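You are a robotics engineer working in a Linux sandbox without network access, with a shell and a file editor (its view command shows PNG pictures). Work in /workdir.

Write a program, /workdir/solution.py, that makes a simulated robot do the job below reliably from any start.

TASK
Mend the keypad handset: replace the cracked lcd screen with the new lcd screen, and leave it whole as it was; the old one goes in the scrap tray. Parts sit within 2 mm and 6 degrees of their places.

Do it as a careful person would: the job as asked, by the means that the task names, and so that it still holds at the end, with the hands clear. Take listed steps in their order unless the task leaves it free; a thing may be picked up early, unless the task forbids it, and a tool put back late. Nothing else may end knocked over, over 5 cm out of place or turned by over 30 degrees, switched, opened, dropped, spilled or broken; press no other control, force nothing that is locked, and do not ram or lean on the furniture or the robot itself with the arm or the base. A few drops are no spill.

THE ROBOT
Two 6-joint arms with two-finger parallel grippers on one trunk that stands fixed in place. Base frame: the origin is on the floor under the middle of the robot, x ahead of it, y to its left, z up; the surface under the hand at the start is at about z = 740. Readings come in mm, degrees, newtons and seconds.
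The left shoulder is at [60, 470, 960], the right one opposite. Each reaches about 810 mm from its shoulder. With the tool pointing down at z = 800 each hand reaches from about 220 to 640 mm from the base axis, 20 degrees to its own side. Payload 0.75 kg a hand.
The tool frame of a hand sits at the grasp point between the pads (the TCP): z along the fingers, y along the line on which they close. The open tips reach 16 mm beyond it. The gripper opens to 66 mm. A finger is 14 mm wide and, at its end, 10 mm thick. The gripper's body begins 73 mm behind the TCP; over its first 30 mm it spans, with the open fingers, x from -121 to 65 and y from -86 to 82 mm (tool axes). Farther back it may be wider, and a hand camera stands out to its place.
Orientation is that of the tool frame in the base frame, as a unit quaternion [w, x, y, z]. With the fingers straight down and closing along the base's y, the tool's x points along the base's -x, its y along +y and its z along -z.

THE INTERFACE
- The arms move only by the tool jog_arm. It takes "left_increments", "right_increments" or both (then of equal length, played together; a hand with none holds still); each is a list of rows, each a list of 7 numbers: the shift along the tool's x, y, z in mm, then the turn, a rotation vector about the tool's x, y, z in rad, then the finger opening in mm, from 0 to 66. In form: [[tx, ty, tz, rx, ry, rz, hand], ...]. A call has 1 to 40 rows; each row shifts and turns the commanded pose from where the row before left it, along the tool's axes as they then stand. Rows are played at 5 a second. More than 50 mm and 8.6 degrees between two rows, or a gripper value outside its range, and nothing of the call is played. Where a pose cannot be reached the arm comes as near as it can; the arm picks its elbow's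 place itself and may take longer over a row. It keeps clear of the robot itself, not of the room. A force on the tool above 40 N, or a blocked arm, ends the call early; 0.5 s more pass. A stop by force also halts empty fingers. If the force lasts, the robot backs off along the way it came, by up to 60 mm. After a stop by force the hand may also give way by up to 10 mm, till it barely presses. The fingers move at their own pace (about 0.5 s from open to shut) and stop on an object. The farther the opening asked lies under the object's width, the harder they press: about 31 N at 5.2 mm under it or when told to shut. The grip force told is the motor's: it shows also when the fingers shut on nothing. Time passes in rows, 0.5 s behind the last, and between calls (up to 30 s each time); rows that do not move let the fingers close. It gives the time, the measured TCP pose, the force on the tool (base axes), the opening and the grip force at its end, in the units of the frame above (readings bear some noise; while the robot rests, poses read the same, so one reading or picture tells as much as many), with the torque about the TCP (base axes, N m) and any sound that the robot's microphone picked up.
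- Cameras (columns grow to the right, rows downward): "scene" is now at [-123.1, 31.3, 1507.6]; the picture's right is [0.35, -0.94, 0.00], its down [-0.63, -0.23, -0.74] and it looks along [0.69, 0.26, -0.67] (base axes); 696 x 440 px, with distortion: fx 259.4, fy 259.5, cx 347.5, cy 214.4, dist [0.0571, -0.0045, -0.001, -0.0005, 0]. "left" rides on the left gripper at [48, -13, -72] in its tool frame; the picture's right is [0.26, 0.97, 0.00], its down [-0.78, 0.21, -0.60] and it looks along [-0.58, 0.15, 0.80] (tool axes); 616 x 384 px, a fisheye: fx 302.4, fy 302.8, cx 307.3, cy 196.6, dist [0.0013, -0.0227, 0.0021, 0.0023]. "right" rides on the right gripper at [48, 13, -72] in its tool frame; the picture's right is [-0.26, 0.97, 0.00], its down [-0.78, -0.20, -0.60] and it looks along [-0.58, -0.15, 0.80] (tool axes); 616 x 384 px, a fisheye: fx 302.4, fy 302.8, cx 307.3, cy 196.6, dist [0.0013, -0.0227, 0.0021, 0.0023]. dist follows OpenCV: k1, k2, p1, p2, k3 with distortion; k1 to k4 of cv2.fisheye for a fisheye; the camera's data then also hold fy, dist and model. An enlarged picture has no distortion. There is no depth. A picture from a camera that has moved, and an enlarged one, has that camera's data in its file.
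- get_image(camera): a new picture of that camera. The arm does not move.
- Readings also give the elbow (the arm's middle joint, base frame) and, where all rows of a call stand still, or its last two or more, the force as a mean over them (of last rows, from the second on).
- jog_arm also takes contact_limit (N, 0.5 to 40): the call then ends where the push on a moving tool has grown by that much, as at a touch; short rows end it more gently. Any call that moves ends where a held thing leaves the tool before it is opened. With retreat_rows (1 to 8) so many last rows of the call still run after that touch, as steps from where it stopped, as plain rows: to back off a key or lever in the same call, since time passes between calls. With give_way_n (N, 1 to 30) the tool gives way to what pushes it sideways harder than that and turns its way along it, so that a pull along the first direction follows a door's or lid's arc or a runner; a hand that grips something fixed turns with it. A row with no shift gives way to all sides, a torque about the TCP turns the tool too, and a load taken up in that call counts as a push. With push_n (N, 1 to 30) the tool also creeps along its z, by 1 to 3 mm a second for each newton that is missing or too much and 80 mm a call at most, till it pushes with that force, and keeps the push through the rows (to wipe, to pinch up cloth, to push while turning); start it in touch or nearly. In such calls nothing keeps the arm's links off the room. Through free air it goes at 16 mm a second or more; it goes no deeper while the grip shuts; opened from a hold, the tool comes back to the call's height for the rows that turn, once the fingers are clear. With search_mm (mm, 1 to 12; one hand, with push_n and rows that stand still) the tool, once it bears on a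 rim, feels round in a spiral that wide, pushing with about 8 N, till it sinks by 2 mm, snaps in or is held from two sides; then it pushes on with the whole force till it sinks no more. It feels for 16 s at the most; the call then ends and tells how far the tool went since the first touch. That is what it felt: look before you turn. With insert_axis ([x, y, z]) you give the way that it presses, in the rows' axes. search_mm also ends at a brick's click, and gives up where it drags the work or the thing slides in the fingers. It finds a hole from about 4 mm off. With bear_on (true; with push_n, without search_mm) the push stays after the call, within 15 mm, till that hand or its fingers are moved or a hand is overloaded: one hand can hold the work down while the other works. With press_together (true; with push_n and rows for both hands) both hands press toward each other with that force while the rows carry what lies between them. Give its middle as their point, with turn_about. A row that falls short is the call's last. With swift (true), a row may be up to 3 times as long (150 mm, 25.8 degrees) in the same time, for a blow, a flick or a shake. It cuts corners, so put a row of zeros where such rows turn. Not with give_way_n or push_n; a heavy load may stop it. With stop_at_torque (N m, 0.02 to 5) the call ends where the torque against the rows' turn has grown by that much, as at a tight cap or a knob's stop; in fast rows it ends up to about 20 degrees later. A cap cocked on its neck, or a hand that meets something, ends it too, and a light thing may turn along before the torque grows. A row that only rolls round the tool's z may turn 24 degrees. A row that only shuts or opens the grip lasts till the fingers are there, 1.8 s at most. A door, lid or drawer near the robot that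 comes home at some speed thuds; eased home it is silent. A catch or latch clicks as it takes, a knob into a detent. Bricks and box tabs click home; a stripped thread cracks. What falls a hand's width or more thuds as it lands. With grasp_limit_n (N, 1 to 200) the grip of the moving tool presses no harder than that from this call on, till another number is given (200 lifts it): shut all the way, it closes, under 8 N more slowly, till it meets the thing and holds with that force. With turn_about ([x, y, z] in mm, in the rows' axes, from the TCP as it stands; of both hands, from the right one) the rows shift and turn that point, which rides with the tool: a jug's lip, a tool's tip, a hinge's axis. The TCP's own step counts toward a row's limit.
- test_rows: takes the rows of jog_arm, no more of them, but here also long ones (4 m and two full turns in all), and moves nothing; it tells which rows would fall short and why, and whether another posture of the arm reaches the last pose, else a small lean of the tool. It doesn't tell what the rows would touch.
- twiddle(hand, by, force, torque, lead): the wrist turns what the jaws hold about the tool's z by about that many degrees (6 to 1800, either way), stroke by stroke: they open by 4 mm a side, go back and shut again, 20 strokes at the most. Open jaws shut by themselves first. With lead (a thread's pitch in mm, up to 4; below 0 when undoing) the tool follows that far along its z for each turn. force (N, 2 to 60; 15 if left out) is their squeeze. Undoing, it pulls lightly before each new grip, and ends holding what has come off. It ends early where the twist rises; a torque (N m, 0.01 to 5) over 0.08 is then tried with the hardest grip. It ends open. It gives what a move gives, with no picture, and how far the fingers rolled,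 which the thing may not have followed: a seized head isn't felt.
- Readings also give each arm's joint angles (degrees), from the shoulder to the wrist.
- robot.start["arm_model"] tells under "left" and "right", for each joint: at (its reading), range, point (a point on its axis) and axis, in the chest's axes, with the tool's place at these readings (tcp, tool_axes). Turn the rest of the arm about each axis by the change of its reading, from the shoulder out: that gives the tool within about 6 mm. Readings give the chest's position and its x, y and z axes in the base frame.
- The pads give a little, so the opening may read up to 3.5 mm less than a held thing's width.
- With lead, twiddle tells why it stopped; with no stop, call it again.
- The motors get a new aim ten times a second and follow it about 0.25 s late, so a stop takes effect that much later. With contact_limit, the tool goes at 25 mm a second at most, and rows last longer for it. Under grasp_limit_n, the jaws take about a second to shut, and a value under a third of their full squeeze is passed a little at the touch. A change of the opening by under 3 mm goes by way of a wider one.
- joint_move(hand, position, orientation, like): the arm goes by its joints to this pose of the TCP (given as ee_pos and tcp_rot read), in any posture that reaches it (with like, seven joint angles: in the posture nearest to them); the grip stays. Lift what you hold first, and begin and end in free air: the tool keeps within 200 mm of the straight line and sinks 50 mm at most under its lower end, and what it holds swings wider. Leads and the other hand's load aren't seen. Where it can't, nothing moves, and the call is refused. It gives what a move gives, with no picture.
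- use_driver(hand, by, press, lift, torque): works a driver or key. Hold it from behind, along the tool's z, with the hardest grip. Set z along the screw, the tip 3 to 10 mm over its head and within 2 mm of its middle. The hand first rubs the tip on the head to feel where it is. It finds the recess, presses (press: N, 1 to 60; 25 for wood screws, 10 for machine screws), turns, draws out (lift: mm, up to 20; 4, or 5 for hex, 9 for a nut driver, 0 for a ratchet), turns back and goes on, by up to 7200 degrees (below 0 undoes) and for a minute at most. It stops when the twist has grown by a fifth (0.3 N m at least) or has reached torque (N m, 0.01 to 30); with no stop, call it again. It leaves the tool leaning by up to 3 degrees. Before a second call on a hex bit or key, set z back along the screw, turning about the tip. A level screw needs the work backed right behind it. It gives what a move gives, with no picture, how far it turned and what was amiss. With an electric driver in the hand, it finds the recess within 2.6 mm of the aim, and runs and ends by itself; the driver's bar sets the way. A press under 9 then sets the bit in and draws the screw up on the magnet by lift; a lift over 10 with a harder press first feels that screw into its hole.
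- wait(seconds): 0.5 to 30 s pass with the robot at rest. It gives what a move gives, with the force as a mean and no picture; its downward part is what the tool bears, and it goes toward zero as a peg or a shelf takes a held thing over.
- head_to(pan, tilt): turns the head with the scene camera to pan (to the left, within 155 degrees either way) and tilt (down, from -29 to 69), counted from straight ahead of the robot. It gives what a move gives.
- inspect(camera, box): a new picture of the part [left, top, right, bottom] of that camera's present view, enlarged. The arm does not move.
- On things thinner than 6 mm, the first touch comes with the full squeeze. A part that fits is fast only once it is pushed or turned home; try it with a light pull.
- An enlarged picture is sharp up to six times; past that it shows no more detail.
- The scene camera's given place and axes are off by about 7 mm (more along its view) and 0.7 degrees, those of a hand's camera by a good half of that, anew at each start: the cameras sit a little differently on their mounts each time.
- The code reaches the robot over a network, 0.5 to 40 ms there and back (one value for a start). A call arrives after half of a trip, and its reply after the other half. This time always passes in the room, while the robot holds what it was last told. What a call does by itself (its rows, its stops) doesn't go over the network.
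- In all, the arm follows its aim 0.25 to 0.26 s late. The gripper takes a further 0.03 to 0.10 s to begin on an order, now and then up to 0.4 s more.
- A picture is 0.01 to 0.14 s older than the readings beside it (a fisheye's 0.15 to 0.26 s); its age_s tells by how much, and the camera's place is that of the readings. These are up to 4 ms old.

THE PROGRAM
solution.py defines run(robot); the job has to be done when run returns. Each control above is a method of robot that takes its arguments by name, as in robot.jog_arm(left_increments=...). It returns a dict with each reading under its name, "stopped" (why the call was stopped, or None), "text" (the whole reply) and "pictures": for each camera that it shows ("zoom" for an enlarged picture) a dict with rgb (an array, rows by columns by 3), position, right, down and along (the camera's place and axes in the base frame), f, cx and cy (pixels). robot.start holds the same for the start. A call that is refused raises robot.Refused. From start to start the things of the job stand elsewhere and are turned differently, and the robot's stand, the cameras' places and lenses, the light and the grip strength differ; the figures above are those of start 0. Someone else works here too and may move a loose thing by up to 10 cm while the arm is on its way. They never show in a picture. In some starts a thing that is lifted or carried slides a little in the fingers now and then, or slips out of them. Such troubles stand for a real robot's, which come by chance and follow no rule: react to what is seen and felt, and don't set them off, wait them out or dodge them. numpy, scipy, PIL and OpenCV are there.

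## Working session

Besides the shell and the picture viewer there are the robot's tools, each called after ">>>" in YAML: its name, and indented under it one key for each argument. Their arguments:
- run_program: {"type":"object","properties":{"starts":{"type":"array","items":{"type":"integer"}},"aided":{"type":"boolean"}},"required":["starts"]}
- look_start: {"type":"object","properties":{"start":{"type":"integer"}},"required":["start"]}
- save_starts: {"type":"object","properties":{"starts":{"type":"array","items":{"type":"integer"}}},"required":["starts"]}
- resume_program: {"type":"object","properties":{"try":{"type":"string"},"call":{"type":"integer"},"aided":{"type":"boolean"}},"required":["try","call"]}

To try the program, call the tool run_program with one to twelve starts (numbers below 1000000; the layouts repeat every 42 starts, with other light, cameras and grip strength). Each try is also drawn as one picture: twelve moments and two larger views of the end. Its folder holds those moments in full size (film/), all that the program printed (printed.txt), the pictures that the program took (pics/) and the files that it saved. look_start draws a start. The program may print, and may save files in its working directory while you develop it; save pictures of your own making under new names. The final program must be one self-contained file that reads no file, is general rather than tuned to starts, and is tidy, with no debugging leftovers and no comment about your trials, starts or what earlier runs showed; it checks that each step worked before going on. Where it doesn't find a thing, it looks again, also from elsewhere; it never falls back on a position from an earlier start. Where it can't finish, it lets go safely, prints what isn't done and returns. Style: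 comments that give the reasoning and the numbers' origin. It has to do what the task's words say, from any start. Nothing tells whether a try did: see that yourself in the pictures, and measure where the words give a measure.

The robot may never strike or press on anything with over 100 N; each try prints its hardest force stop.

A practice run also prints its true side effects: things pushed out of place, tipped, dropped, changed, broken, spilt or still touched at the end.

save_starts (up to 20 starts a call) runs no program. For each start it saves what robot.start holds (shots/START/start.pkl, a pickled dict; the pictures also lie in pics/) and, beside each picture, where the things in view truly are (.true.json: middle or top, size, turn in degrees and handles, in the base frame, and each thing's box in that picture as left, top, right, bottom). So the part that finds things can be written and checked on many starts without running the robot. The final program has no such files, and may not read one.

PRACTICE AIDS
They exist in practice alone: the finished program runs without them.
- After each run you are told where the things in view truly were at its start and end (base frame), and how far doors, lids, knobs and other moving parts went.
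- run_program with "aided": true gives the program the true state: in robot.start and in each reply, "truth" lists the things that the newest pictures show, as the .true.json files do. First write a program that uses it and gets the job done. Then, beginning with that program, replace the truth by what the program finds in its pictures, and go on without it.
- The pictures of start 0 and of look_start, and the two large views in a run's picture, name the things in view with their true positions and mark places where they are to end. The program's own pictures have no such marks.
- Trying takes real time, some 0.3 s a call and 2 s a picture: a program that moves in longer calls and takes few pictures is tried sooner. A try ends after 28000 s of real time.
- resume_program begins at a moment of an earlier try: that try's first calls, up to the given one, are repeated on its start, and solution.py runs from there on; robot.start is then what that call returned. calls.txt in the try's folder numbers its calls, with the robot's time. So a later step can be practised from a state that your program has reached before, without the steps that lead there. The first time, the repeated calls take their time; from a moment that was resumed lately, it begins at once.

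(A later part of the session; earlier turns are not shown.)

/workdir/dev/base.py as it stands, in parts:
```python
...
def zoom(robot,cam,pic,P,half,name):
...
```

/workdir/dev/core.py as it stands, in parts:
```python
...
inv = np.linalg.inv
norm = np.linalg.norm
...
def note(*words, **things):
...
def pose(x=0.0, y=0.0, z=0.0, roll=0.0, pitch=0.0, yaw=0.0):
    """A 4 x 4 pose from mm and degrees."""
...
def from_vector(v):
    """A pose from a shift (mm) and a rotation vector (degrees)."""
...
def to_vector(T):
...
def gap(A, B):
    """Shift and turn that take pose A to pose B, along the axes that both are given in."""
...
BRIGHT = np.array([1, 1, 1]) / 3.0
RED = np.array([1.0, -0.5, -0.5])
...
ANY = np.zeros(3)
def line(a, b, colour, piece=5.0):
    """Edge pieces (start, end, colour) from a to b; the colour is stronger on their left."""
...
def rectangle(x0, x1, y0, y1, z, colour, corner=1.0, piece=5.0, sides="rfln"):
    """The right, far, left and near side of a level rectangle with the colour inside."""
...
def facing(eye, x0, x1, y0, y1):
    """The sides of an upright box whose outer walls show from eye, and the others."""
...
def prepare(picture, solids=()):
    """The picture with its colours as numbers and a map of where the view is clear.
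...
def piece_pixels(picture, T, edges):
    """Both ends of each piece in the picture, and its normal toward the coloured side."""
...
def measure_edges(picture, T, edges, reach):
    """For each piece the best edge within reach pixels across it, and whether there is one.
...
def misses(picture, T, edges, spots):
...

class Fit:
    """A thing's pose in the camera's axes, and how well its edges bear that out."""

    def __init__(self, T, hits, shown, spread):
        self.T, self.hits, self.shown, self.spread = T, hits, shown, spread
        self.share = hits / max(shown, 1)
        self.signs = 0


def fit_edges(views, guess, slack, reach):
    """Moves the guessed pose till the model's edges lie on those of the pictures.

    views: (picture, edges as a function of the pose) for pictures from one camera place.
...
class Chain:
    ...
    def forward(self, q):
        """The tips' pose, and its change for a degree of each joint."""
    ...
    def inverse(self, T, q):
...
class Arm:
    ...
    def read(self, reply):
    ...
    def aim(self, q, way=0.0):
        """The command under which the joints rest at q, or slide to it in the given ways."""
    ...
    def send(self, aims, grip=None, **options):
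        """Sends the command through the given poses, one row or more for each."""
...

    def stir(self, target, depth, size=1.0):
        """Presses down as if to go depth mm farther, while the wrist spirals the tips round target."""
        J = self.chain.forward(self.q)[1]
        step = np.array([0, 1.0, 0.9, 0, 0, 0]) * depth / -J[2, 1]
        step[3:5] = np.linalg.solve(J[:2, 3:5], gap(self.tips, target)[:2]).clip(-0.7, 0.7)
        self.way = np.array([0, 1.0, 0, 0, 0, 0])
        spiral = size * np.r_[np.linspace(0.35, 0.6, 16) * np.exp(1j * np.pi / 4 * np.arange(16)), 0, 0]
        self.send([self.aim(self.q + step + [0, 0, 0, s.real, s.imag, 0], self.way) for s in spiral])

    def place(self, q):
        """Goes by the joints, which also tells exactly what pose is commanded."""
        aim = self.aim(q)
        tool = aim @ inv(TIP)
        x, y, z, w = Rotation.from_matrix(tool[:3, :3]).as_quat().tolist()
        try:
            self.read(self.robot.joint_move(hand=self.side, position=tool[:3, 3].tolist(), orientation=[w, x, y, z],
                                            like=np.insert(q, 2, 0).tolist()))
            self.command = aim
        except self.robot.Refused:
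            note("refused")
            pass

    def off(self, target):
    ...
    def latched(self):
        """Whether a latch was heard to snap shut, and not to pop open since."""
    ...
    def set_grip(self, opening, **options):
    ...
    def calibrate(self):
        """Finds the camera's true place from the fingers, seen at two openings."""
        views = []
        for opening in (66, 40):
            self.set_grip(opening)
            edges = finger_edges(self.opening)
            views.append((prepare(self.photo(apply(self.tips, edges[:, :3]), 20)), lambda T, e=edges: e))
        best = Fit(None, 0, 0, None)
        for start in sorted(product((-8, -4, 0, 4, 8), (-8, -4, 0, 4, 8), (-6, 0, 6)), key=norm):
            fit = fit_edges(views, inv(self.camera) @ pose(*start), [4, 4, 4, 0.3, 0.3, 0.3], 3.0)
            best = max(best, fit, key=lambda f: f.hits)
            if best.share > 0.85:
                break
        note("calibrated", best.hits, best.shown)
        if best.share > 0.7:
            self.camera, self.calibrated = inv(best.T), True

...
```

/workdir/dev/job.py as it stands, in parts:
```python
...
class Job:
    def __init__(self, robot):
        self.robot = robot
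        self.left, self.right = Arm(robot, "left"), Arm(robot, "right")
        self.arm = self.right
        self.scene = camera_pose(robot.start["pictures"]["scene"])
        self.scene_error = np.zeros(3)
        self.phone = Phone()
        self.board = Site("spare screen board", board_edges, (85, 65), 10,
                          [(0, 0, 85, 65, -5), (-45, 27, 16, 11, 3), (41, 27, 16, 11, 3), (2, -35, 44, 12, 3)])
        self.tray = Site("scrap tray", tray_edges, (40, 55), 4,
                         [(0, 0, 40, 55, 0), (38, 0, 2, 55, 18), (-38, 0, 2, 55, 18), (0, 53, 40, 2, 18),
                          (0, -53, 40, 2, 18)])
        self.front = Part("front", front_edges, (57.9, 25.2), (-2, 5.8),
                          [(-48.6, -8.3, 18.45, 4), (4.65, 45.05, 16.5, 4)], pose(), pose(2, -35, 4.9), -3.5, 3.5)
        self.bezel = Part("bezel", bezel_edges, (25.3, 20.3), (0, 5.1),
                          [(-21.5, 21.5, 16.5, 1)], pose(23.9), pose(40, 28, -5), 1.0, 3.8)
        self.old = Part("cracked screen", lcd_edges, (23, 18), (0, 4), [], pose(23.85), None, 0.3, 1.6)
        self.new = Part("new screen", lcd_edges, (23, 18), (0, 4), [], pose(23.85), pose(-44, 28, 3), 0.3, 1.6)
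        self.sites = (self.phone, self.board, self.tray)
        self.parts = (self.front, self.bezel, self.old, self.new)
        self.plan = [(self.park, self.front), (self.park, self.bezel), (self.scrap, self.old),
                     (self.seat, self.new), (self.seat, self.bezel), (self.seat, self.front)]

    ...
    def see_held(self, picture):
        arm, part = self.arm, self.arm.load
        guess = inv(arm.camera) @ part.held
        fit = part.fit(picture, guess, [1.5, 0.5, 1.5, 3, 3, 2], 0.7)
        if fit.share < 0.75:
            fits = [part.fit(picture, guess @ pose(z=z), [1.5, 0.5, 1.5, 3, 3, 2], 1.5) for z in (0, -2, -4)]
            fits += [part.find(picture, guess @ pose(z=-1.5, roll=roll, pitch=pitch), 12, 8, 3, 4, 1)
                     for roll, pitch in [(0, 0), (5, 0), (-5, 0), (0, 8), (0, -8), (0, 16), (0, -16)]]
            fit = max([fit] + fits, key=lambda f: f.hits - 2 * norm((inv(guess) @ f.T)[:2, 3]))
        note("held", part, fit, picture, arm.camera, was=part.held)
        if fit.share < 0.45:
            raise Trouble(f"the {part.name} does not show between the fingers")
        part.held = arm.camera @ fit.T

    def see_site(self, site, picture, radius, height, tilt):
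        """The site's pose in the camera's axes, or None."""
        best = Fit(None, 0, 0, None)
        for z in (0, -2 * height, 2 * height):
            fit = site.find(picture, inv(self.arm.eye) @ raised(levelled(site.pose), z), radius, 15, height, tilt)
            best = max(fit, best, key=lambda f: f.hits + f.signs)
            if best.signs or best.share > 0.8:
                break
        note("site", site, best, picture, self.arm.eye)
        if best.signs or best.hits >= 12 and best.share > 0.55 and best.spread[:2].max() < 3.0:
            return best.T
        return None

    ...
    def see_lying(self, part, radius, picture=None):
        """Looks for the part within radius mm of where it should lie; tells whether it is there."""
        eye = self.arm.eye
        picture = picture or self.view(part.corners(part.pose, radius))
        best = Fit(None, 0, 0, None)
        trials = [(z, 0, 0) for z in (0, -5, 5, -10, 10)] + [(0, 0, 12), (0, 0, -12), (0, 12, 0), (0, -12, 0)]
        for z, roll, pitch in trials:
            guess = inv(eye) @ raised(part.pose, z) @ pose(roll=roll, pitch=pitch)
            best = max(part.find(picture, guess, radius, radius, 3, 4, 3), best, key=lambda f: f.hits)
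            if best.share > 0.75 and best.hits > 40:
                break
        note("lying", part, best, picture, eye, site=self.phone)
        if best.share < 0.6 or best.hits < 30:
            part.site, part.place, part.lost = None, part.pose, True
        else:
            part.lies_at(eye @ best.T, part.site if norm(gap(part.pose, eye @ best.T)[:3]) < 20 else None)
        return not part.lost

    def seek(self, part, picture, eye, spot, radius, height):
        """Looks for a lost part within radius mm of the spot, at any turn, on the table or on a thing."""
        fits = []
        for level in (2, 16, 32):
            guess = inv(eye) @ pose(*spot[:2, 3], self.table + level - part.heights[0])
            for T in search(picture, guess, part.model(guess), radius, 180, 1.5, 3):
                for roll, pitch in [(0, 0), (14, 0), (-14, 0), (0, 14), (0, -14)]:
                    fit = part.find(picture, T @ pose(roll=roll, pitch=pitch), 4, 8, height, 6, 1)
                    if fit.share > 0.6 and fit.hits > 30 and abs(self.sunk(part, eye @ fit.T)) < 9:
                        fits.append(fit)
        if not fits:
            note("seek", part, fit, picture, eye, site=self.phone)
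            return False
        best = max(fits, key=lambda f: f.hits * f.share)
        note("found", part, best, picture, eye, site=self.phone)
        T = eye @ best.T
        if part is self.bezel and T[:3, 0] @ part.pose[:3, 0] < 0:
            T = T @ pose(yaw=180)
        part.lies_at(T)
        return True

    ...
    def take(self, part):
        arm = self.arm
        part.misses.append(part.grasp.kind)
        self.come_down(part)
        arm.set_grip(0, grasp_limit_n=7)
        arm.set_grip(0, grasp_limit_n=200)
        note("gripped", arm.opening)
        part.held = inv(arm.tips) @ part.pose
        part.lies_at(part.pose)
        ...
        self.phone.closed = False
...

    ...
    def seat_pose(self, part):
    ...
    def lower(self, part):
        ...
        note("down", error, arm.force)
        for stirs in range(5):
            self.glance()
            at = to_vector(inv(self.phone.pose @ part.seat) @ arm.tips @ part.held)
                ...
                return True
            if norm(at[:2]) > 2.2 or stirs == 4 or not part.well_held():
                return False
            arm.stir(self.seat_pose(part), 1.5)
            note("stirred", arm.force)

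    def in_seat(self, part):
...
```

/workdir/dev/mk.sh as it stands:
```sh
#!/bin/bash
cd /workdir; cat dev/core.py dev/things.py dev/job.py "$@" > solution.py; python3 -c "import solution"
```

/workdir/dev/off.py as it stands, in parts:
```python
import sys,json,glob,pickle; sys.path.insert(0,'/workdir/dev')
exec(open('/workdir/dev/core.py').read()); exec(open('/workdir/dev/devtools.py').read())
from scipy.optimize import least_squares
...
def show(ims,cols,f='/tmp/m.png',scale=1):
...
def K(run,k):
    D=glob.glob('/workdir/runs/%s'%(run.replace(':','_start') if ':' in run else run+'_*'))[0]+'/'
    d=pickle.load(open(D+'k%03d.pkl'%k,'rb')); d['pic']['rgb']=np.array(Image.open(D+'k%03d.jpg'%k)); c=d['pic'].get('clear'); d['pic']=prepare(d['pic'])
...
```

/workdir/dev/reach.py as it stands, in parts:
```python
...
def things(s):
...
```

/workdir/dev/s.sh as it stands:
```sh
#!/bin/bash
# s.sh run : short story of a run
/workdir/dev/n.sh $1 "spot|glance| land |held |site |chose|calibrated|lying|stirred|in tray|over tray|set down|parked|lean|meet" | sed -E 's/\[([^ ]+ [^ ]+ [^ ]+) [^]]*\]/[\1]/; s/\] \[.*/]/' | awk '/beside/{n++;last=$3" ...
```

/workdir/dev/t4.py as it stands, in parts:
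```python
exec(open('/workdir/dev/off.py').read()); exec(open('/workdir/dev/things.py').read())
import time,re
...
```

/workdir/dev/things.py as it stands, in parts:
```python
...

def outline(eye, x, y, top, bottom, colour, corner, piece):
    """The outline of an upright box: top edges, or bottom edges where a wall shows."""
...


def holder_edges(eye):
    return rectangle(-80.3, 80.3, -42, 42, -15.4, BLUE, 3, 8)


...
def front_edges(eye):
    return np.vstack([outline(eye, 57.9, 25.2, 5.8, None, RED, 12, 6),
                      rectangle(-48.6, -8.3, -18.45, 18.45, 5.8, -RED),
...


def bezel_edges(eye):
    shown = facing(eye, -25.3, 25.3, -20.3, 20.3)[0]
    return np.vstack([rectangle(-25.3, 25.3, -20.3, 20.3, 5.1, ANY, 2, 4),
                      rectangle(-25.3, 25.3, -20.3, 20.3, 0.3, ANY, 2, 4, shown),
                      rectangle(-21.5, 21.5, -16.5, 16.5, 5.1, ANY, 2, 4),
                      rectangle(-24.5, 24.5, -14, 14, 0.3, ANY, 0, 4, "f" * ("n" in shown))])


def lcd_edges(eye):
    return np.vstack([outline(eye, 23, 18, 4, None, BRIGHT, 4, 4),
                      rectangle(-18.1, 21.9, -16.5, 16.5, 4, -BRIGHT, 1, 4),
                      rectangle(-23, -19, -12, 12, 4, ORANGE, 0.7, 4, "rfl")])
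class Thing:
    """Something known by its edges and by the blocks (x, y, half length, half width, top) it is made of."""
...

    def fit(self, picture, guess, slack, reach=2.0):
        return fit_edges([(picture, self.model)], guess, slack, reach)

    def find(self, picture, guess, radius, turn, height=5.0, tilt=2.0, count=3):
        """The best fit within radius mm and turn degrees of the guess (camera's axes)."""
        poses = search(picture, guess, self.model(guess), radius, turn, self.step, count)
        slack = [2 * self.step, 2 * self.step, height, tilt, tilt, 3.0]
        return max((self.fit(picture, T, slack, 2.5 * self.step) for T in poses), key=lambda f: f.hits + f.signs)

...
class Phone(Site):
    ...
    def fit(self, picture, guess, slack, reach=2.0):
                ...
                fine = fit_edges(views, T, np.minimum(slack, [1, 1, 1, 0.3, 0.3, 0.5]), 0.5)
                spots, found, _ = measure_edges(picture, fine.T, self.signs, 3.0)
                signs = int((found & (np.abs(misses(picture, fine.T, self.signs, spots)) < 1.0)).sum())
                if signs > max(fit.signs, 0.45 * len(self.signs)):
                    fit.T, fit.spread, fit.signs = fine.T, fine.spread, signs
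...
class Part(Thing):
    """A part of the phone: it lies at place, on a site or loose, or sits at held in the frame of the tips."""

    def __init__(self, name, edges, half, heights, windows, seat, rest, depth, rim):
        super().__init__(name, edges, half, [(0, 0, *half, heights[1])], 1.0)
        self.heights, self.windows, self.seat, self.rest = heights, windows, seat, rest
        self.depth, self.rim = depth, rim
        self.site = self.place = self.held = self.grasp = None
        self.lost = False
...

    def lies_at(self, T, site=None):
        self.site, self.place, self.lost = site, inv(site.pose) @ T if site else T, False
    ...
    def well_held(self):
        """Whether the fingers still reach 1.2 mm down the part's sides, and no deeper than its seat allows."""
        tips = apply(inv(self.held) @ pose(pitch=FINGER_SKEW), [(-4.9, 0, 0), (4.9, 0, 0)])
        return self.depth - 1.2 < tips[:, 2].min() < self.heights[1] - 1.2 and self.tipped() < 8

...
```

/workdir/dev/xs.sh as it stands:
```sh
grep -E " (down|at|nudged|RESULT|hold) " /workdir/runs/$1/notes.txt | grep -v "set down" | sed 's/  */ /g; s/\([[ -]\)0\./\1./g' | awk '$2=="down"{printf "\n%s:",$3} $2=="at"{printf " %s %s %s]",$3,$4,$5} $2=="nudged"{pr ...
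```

```bash
cd /workdir; cat > dev/zoom.py <<'EOF'
# usage: zoom.py cols size run:k ...   (crop round the last part fit)
exec(open('/workdir/dev/off.py').read())
ims=[]; S=int(sys.argv[2])
for a in sys.argv[3:]:
    run,k=a.rsplit(':',1); raw=k.endswith('r'); k=int(k.rstrip('r'))
    d=K(run,k); p=d['pic']; p['clear'][:]=1
    what,name,T,e=[f for f in d['fits'] if f[0] in('held','lying','found','seek')][-1]
    a_,b_,_=piece_pixels(p,T,e); c=(a_.min(0)+a_.max(0))/2; h=(a_.max(0)-a_.min(0)).max()*.62; s=S/(2*h)
    M=np.array([[s,0,S/2-s*c[0]],[0,s,S/2-s*c[1]]]); im=cv2.warpAffine(p['rgb'],M,(S,S),flags=cv2.INTER_CUBIC)
    im=np.uint8(255*(im/255.)**.7)
    sp,ok,_=measure_edges(p,T,e,3.0); ok&=np.abs(misses(p,T,e,sp))<1
    for u,v,o in zip(a_,b_,ok):
        u,v=M@np.r_[u,1],M@np.r_[v,1]
        if not raw: cv2.line(im,tuple(np.rint((u*.7+v*.3)*8).astype(int)),tuple(np.rint((u*.3+v*.7)*8).astype(int)),(0,255,0) if o else (255,0,255),1,cv2.LINE_AA,3)
    cv2.putText(im,a,(5,20),0,.6,(255,255,0),1); ims.append(im)
show(ims,int(sys.argv[1]))
EOF
python3 dev/zoom.py 3 480 032:0:35 032:0:36 032:0:39 032:9:43 032:9:44 032:9:45
```

```text
(no output)
```

View /tmp/m.png

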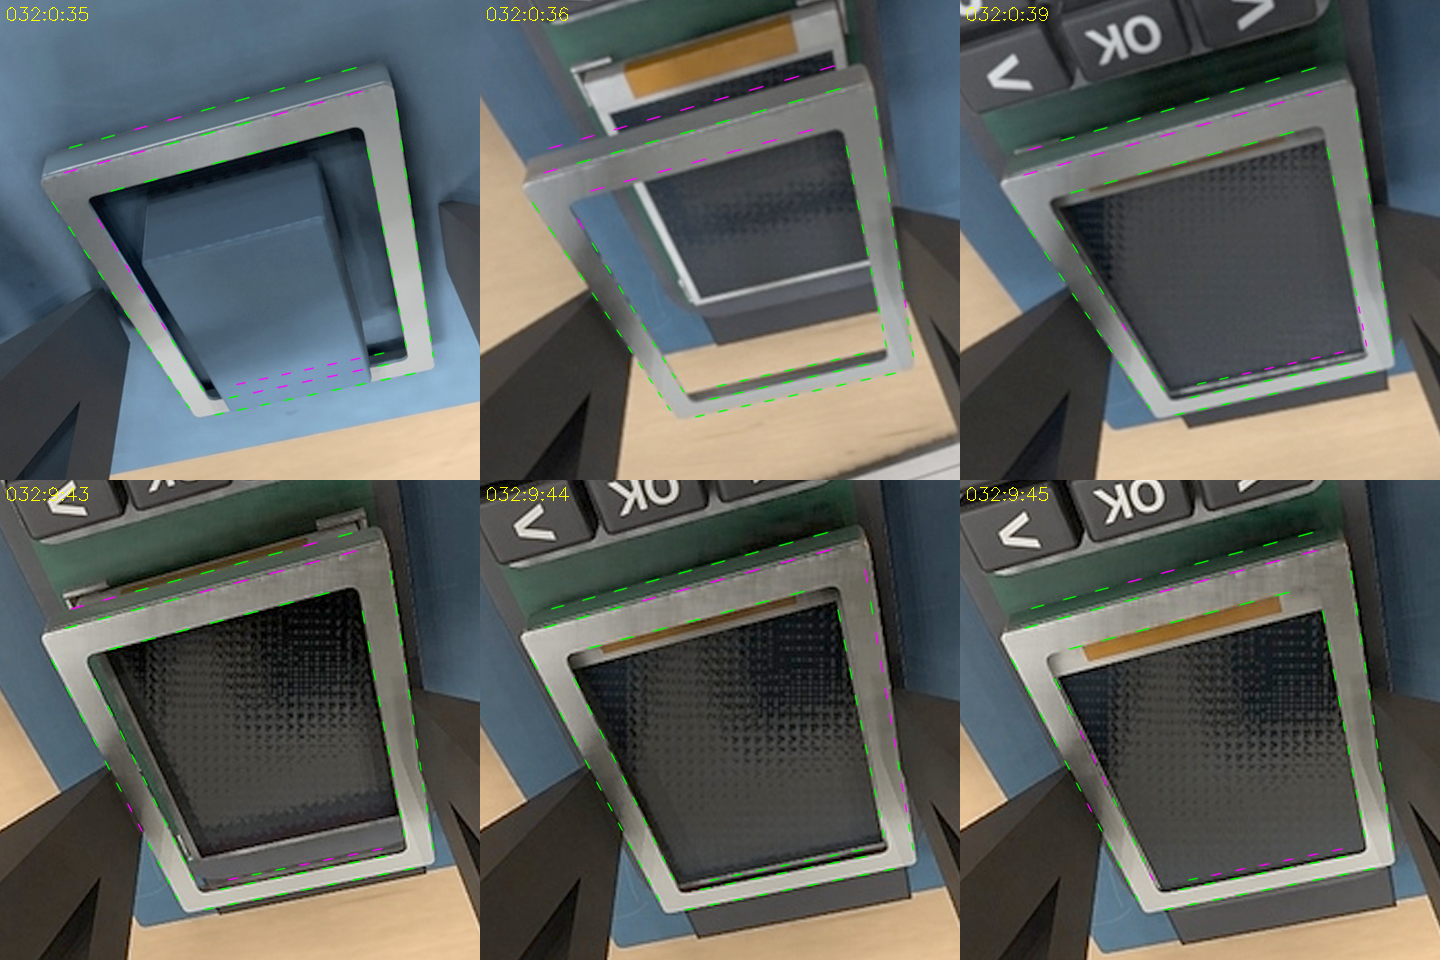

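```bash
cd /workdir; cat > dev/t5.py <<'EOF'
exec(open('/workdir/dev/off.py').read()); exec(open('/workdir/dev/things.py').read())
import re
def mk(topall,bottom,inner,zb=0.3,xb=25.3):
    def f(eye):
        shown,hidden=facing(eye,-25.3,25.3,-20.3,20.3)
        e=[rectangle(-25.3,25.3,-20.3,20.3,5.1,ANY,2,4,'rfln' if topall else hidden),rectangle(-21.5,21.5,-16.5,16.5,5.1,ANY,2,4)]
        if bottom: e.append(rectangle(-xb,xb,-20.3,20.3,zb,ANY,2,4,shown))
        if inner: e.append(rectangle(-24.5,24.5,-14,14,0.3,ANY,0,4,'f'))
        return np.vstack(e)
    return f
V={'old':mk(0,0,0),'bot':mk(0,1,0),'bot0':mk(0,1,0,0.0),'bot.8':mk(0,1,0,0.8),'bot+in':mk(0,1,1),'all':mk(1,1,1)}
rng=np.random.default_rng(0)
for run,lo,hi in [('032:0',36,60),('032:9',39,46),('031:9',40,75),('031:10',36,52),('031:11',30,50),('031:12',28,50)]:
    D=glob.glob('/workdir/runs/%s'%run.replace(':','_start'))[0]
    ks=[int(l.split()[1][1:]) for l in open(D+'/notes.txt') if 'held bezel' in l]; ks=[k for k in ks if lo<=k<=hi][:14]
    ds=[K(run,k) for k in ks]; Ts=[[f for f in d['fits'] if f[0]=='held'][0][2] for d in ds]
    ref=Ts[0]@from_vector(np.median([to_vector(inv(Ts[0])@T) for T in Ts],axis=0))
    print(run,len(ks))
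    for name,e in V.items():
        th=Thing('b',e,(25,20),[],1.0); R=[];H=[]
        for d in ds:
            p=prepare(d['pic'])
            for j in range(2):
                f=th.fit(p,ref@from_vector(rng.normal(size=6)*[.3,.2,.3,.3,.3,.2]),[1.5,.5,1.5,3,3,2],.7); R.append(to_vector(inv(ref)@f.T));H.append(f.share)
        print('  %-7s'%name,np.median(R,axis=0),'sd',np.std(R,axis=0),'%.2f'%np.mean(H))
EOF
python3 dev/t5.py
```

```text
032:0 14
  old     [0.03 0.00 0.01 -0.02 0.06 -0.00] sd [0.06 0.02 0.05 0.07 0.27 0.03] 0.91
  bot     [0.02 0.00 0.00 -0.04 0.04 -0.00] sd [0.10 0.02 0.04 0.08 0.34 0.09] 0.91
  bot0    [0.17 -0.01 -0.05 -0.13 0.07 -0.01] sd [0.19 0.02 0.07 0.14 0.32 0.07] 0.91
  bot.8   [-0.15 0.00 0.05 0.04 -0.19 0.05] sd [0.12 0.02 0.05 0.09 0.30 0.06] 0.84
  bot+in  [0.06 0.00 0.01 -0.02 0.05 0.00] sd [0.06 0.02 0.05 0.08 0.27 0.04] 0.91
  all     [0.00 0.00 0.03 -0.01 -0.01 0.02] sd [0.19 0.02 0.05 0.13 0.36 0.11] 0.82
032:9 8
  old     [-0.01 0.00 0.09 -0.07 0.00 -0.03] sd [0.28 0.03 0.15 0.39 0.25 0.05] 0.93
  bot     [-0.03 0.01 0.13 -0.08 -0.00 -0.02] sd [0.21 0.03 0.18 0.40 0.57 0.07] 0.91
  bot0    [0.03 -0.01 -0.05 -0.17 -0.01 -0.04] sd [0.22 0.03 0.15 0.33 0.22 0.06] 0.91
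  bot.8   [-0.07 0.00 0.09 0.02 0.02 -0.02] sd [0.19 0.03 0.20 0.38 0.59 0.06] 0.85
  bot+in  [-0.02 0.01 0.12 -0.09 0.00 -0.02] sd [0.16 0.04 0.23 0.46 0.79 0.09] 0.86
  all     [-0.01 0.01 0.12 -0.08 0.00 -0.03] sd [0.28 0.03 0.15 0.40 0.25 0.06] 0.84
031:9 14
  old     [0.00 -0.00 -0.01 -0.02 0.03 -0.01] sd [0.03 0.02 0.04 0.06 0.12 0.02] 0.93
  bot     [0.00 -0.00 -0.00 -0.02 0.04 -0.01] sd [0.27 0.03 0.10 0.14 0.48 0.12] 0.90
  bot0    [0.05 -0.00 -0.03 0.01 0.07 -0.04] sd [0.05 0.02 0.07 0.09 0.13 0.03] 0.92
  bot.8   [-0.05 0.00 0.02 0.04 0.01 -0.00] sd [0.06 0.02 0.05 0.08 0.11 0.02] 0.90
  bot+in  [0.00 0.00 -0.01 -0.02 0.00 0.00] sd [0.03 0.02 0.05 0.09 0.13 0.03] 0.91
  all     [-0.00 0.00 0.00 -0.01 -0.01 -0.00] sd [0.10 0.04 0.10 0.14 0.22 0.08] 0.85
031:10 14
  old     [0.02 -0.00 -0.02 -0.07 0.07 -0.03] sd [0.02 0.01 0.02 0.05 0.09 0.03] 0.93
  bot     [-0.01 0.00 0.00 -0.05 0.08 -0.02] sd [0.15 0.01 0.04 0.12 0.15 0.03] 0.93
  bot0    [0.07 -0.01 -0.05 -0.10 0.05 -0.03] sd [0.17 0.01 0.07 0.08 0.29 0.03] 0.93
  bot.8   [-0.09 -0.00 0.05 0.04 -0.01 -0.01] sd [0.29 0.02 0.11 0.18 0.47 0.08] 0.91
  bot+in  [0.01 0.00 0.00 -0.03 0.01 0.00] sd [0.04 0.02 0.03 0.07 0.12 0.03] 0.93
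  all     [0.01 -0.00 -0.01 0.00 -0.02 0.00] sd [0.10 0.02 0.05 0.11 0.25 0.06] 0.84
031:11 5
  old     [0.02 -0.00 -0.02 -0.00 0.01 -0.01] sd [0.05 0.02 0.03 0.07 0.13 0.06] 0.94
  bot     [-0.02 0.00 0.01 0.04 -0.00 -0.01] sd [0.04 0.02 0.02 0.07 0.14 0.06] 0.93
  bot0    [0.11 -0.00 -0.05 -0.04 0.03 -0.02] sd [0.07 0.02 0.04 0.08 0.13 0.05] 0.94
  bot.8   [-0.05 -0.00 -0.01 0.01 0.00 0.02] sd [0.09 0.02 0.04 0.08 0.12 0.06] 0.85
  bot+in  [-0.00 0.00 0.00 0.03 0.10 -0.00] sd [0.22 0.03 0.05 0.08 0.35 0.11] 0.89
  all     [-0.01 -0.00 -0.02 0.02 -0.06 0.03] sd [0.27 0.04 0.07 0.15 0.56 0.18] 0.79
031:12 5
  old     [0.02 -0.00 -0.05 -0.01 -0.04 0.00] sd [0.03 0.03 0.05 0.19 0.13 0.04] 0.93
  bot     [-0.01 0.00 -0.00 0.02 -0.04 0.00] sd [0.04 0.03 0.04 0.22 0.19 0.05] 0.91
  bot0    [0.03 -0.02 -0.08 -0.06 -0.04 0.00] sd [0.04 0.03 0.06 0.21 0.15 0.06] 0.91
  bot.8   [-0.01 0.01 -0.01 0.11 -0.03 0.00] sd [0.34 0.04 0.14 0.32 0.68 0.11] 0.90
  bot+in  [-0.02 -0.01 -0.02 0.09 -0.06 0.02] sd [0.37 0.03 0.07 0.25 0.41 0.10] 0.82
  all     [0.00 -0.00 -0.00 0.03 -0.00 -0.00] sd [0.03 0.03 0.04 0.20 0.08 0.02] 0.85
```

```bash
cd /workdir; python3 - <<'EOF'
s=open('dev/things.py').read()
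a=s.index('def bezel_edges'); b=s.index('def lcd_edges')
s=s[:a]+'''def bezel_edges(eye):
    return np.vstack([outline(eye, 25.3, 20.3, 5.1, ANY, 2, 4), rectangle(-21.5, 21.5, -16.5, 16.5, 5.1, ANY, 2, 4)])


def bezel_walls(eye):
    shown, hidden = facing(eye, -25.3, 25.3, -20.3, 20.3)
    return np.vstack([rectangle(-25.3, 25.3, -20.3, 20.3, z, ANY, 2, 4, shown) for z in (0.3, 5.1)]
                     + [rectangle(-24.5, 24.5, -19.5, 19.5, 0.3, ANY, 5, 4, hidden[:1] if len(shown) else [])])


'''+s[b:]
s=s.replace('''def bezel_walls(eye):
    shown, hidden = facing(eye, -25.3, 25.3, -20.3, 20.3)
    return np.vstack([rectangle(-25.3, 25.3, -20.3, 20.3, z, ANY, 2, 4, shown) for z in (0.3, 5.1)]
                     + [rectangle(-24.5, 24.5, -19.5, 19.5, 0.3, ANY, 5, 4, hidden[:1] if len(shown) else [])])
''','''def bezel_walls(eye):
    shown = facing(eye, -25.3, 25.3, -20.3, 20.3)[0]
    opposite = ["lnrf"["rfln".index(side)] for side in shown]
    return np.vstack([rectangle(-25.3, 25.3, -20.3, 20.3, z, ANY, 2, 4, shown) for z in (0.3, 5.1)]
                     + [rectangle(-24.5, 24.5, -19.5, 19.5, 0.3, ANY, 5, 4, opposite)])
''')
a=s.index('def outline('); b=s.index('def holder_edges')
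s=s[:a]+'''def outline(eye, x, y, top, colour, corner, piece):
    """The top edges of an upright box that stand against the background, with no wall showing under them."""
    return rectangle(-x, x, -y, y, top, colour, corner, piece, facing(eye, -x, x, -y, y)[1])


'''+s[b:]
s=s.replace('5.8, None, RED','5.8, RED').replace('4, None, BRIGHT','4, BRIGHT')
s=s.replace('''key=lambda f: f.hits + f.signs)''','''key=Fit.merit)''')
s=s.replace('''                spots, found, _ = measure_edges(picture, fine.T, self.signs, 3.0)
                signs = int((found & (np.abs(misses(picture, fine.T, self.signs, spots)) < 1.0)).sum())
''','''                signs = count_edges(picture, fine.T, self.signs)
''')
s=s.replace('''seat, rest, depth, rim):
        super()''','''seat, rest, depth, rim, walls=None):
        super()''').replace('''        self.depth, self.rim = depth, rim
''','''        self.depth, self.rim, self.walls = depth, rim, walls
''')
s=s.replace('''    def lies_at(self, T, site=None):''','''    def fit(self, picture, guess, slack, reach=2.0):
        fit = super().fit(picture, guess, slack, reach)
        if self.walls:
            fit.signs = count_edges(picture, fit.T, self.walls(inv(fit.T)[:3, 3]))
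        return fit

    def lies_at(self, T, site=None):''')
s=s.replace("self.depth - 1.2 < tips","self.depth - 1.0 < tips")
open('dev/things.py','w').write(s)

s=open('dev/core.py').read()
s=s.replace('''class Fit:
''','''def count_edges(picture, T, edges):
    """How many pieces have an edge of the picture within a pixel."""
    if len(edges) == 0:
        return 0
    spots, found, _ = measure_edges(picture, T, edges, 3.0)
    return int((found & (np.abs(misses(picture, T, edges, spots)) < 1.0)).sum())


class Fit:
''',1)
s=s.replace('''        self.signs = 0

''','''        self.signs = 0

    def merit(self):
        return self.hits + self.signs

''',1)
s=s.replace("best = max(best, fit, key=lambda f: f.hits)","best = max(best, fit, key=Fit.merit)")
a=s.index('    def stir(self'); b=s.index('    def place(self, q):')
s=s[:a]+'''    def pressing(self, q, depth, shift, wobble=0j):
        """The command that presses the tips depth mm down from joints q and shifts them by the wrist alone."""
        J = self.chain.forward(q)[1]
        step = np.array([0, 1.0, 0.9, 0, 0, 0]) * depth / -J[2, 1]
        step[3:5] = np.linalg.solve(J[:2, 3:5], shift) + [wobble.real, wobble.imag]
        return self.aim(q + step, np.array([0, 1.0, 0, 0, 0, 0]))

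    def stir(self, shift, depth):
        """Presses down while the tips spiral round a point that is shift away."""
        spiral = np.r_[np.linspace(0.35, 0.6, 16) * np.exp(1j * np.pi / 4 * np.arange(16)), 0, 0]
        self.send([self.pressing(self.q, depth, shift, wobble) for wobble in spiral])

    def nudge(self, shift, depth):
        """Presses down and pushes sideways, harder each time, till the tips have gone by shift or a latch snaps."""
        q, start, unit = self.q, self.tips, shift / max(norm(shift), 1e-6)
        for extra in (0.4, 1.2, 2.0, 2.8):
            self.send([self.pressing(q, depth, shift + extra * unit)] * 2)
            if self.latched() or gap(start, self.tips)[:2] @ unit > norm(shift):
                return

    def halt(self):
        """Stops the shoulder and the elbow from creeping on after a landing."""
        q = self.chain.inverse(self.command, self.q) - self.way * self.FRICTION * [0, 1, 1, 0, 0, 0]
        return self.chain.forward(q)[0]

'''+s[b:]
s=s.replace('''    def halt(self):
        """Stops the shoulder and the elbow from creeping on after a landing."""
        q = self.chain.inverse(self.command, self.q) - self.way * self.FRICTION * [0, 1, 1, 0, 0, 0]
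        return self.chain.forward(q)[0]
''','''    def close(self):
        """Shuts the fingers, softly at first; shoulder and elbow are kept from creeping on after a landing."""
        q = self.chain.inverse(self.command, self.q) - self.way * self.FRICTION * [0, 1, 1, 0, 0, 0]
        self.send([self.chain.forward(q)[0]] * 3, 0, grasp_limit_n=7)
        self.set_grip(0, grasp_limit_n=200)
''')
open('dev/core.py','w').write(s)

s=open('dev/job.py').read()
s=s.replace("pose(40, 28, -5), 1.0, 3.8)","pose(40, 28, -5), 1.3, 3.8, bezel_walls)")
s=s.replace('''        arm.set_grip(0, grasp_limit_n=7)
        arm.set_grip(0, grasp_limit_n=200)
        note("gripped", arm.opening)
''','''        before = arm.tips
        arm.close()
        note("gripped", gap(before, arm.tips), arm.opening)
''')
a=s.index('        if fit.share < 0.75:\n            fits = [part.fit'); b=s.index('        note("held"')
s=s[:a]+'''        if fit.share < 0.88:
            fits = [part.fit(picture, guess @ pose(z=z), [1.5, 0.5, 1.5, 3, 3, 2], 1.5) for z in (0, -2, -4)]
            if max(other.share for other in [fit] + fits) < 0.75:
                fits += [part.find(picture, guess @ pose(z=-1.5, roll=roll, pitch=pitch), 12, 8, 3, 4, 2)
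                         for roll, pitch in [(0, 0), (5, 0), (-5, 0), (0, 8), (0, -8), (0, 16), (0, -16)]]
            fit = max([fit] + fits, key=lambda f: f.merit() - 2 * min(norm((inv(guess) @ f.T)[:2, 3]), 3))
'''+s[b:]
s=s.replace("best = max(fit, best, key=lambda f: f.hits + f.signs)","best = max(fit, best, key=Fit.merit)")
s=s.replace("3, 4, 3), best, key=lambda f: f.hits)","3, 4, 3), best, key=Fit.merit)")
s=s.replace("key=lambda f: f.hits * f.share)","key=lambda f: f.merit() * f.share)")
s=s.replace('''        for stirs in range(5):
''','''        for pushes in range(6):
''').replace('''            if norm(at[:2]) > 2.2 or stirs == 4 or not part.well_held():
                return False
            arm.stir(self.seat_pose(part), 1.5)
            note("stirred", arm.force)
''','''            if norm(at[:2]) > 2.2 or norm(at[3:5]) > 1.8 or pushes == 5 or not part.well_held():
                return False
            shift = gap(arm.tips, self.seat_pose(part))[:2]
            if at[2] > 1.3:
                arm.stir(shift, 1.5)
                note("stirred", arm.force)
            else:
                arm.nudge(shift, 1.0 + 0.6 * pushes)
                note("nudged", arm.force)
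''')
open('dev/job.py','w').write(s)
EOF
sed -i 's/lying|stirred|/lying|/' dev/s.sh; sed -i 's/sub(\/>> heard: \/,""); /sub(\/>> heard: \/,""); sub(\/stirred.*\/,"S"); sub(\/nudged.*\/,"N"); /' dev/s.sh; dev/mk.sh dev/hook.py
cat > dev/t6.py <<'EOF'
exec(open('/workdir/dev/off.py').read()); exec(open('/workdir/dev/things.py').read())
b=Part("bezel", bezel_edges, (25.3, 20.3), (0, 5.1),[(-21.5, 21.5, 16.5, 1)], pose(23.9), pose(40, 28, -5), 1.3, 3.8, bezel_walls)
for run,k in [('030:11',38),('030:11',39),('030:11',40),('032:0',35),('032:0',33),('032:9',38),('031:12',25)]:
    d=K(run,k); f=[f for f in d['fits'] if f[1]=='bezel']
    if not f: continue
    T=f[0][2]; out=[]
    for x in (-3.7,0,3.7):
        r=b.fit(d['pic'],T@pose(x),[2,2,3,4,4,3],1.5); out.append('%d+%d/%d %s'%(r.hits,r.signs,r.shown,to_vector(inv(T)@r.T)[:3]))
    r=b.find(d['pic'],T,6,6,3,4,3)
    print(run,k,f[0][0],*out,'| find',r.hits,r.signs,to_vector(inv(T)@r.T)[:3])
EOF
python3 dev/t6.py
```

```text
030:11 38 lying 54+2/67 [-3.85 -0.00 -0.00] 62+19/67 [-0.02 -0.00 -0.01] 53+10/67 [3.79 -0.00 -0.02] | find 62 19 [-0.02 -0.00 -0.01]
030:11 39 held 0+0/0 [-3.70 0.00 -0.00] 1+0/3 [0.41 0.00 0.62] 16+0/16 [3.98 -0.00 0.16] | find 21 0 [5.75 8.38 -1.59]
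030:11 40 held 0+2/0 [-3.70 0.00 0.00] 3+0/5 [0.30 0.00 0.45] 16+0/16 [3.98 -0.00 0.11] | find 28 1 [3.04 -6.47 1.06]
032:0 35 lying 47+0/67 [-4.41 -0.00 -0.02] 55+13/67 [0.06 0.00 -0.01] 49+1/67 [3.71 0.01 -0.26] | find 55 13 [0.06 0.00 -0.01]
032:0 33 lying 60+1/67 [-3.79 0.00 0.02] 67+9/67 [0.01 -0.00 -0.01] 57+8/67 [3.74 -0.00 -0.03] | find 67 9 [0.01 -0.00 -0.01]
032:9 38 lying 54+0/67 [-3.67 -0.06 -0.29] 59+14/67 [0.04 -0.00 -0.03] 50+6/67 [3.53 0.01 -0.15] | find 59 14 [0.04 -0.00 -0.03]
```

```bash
cd /workdir; sed -i "s/    T=f\[0\]\[2\]; out=\[\]/    T=f[0][2]; out=[]; d['pic']=prepare(d['pic']) if f[0][0]=='held' else d['pic']/" dev/t6.py; python3 dev/t6.py | sed -n 2,3p
```

```text
030:11 39 held 55+1/67 [-2.71 -0.01 -0.06] 60+4/67 [-0.11 -0.01 0.07] 65+16/67 [4.30 -0.04 -0.15] | find 65 16 [4.30 -0.04 -0.16]
030:11 40 held 64+13/67 [-4.13 0.02 0.13] 66+1/67 [-0.03 -0.01 -0.03] 67+16/67 [4.28 -0.04 -0.18] | find 67 16 [4.28 -0.04 -0.18]
```

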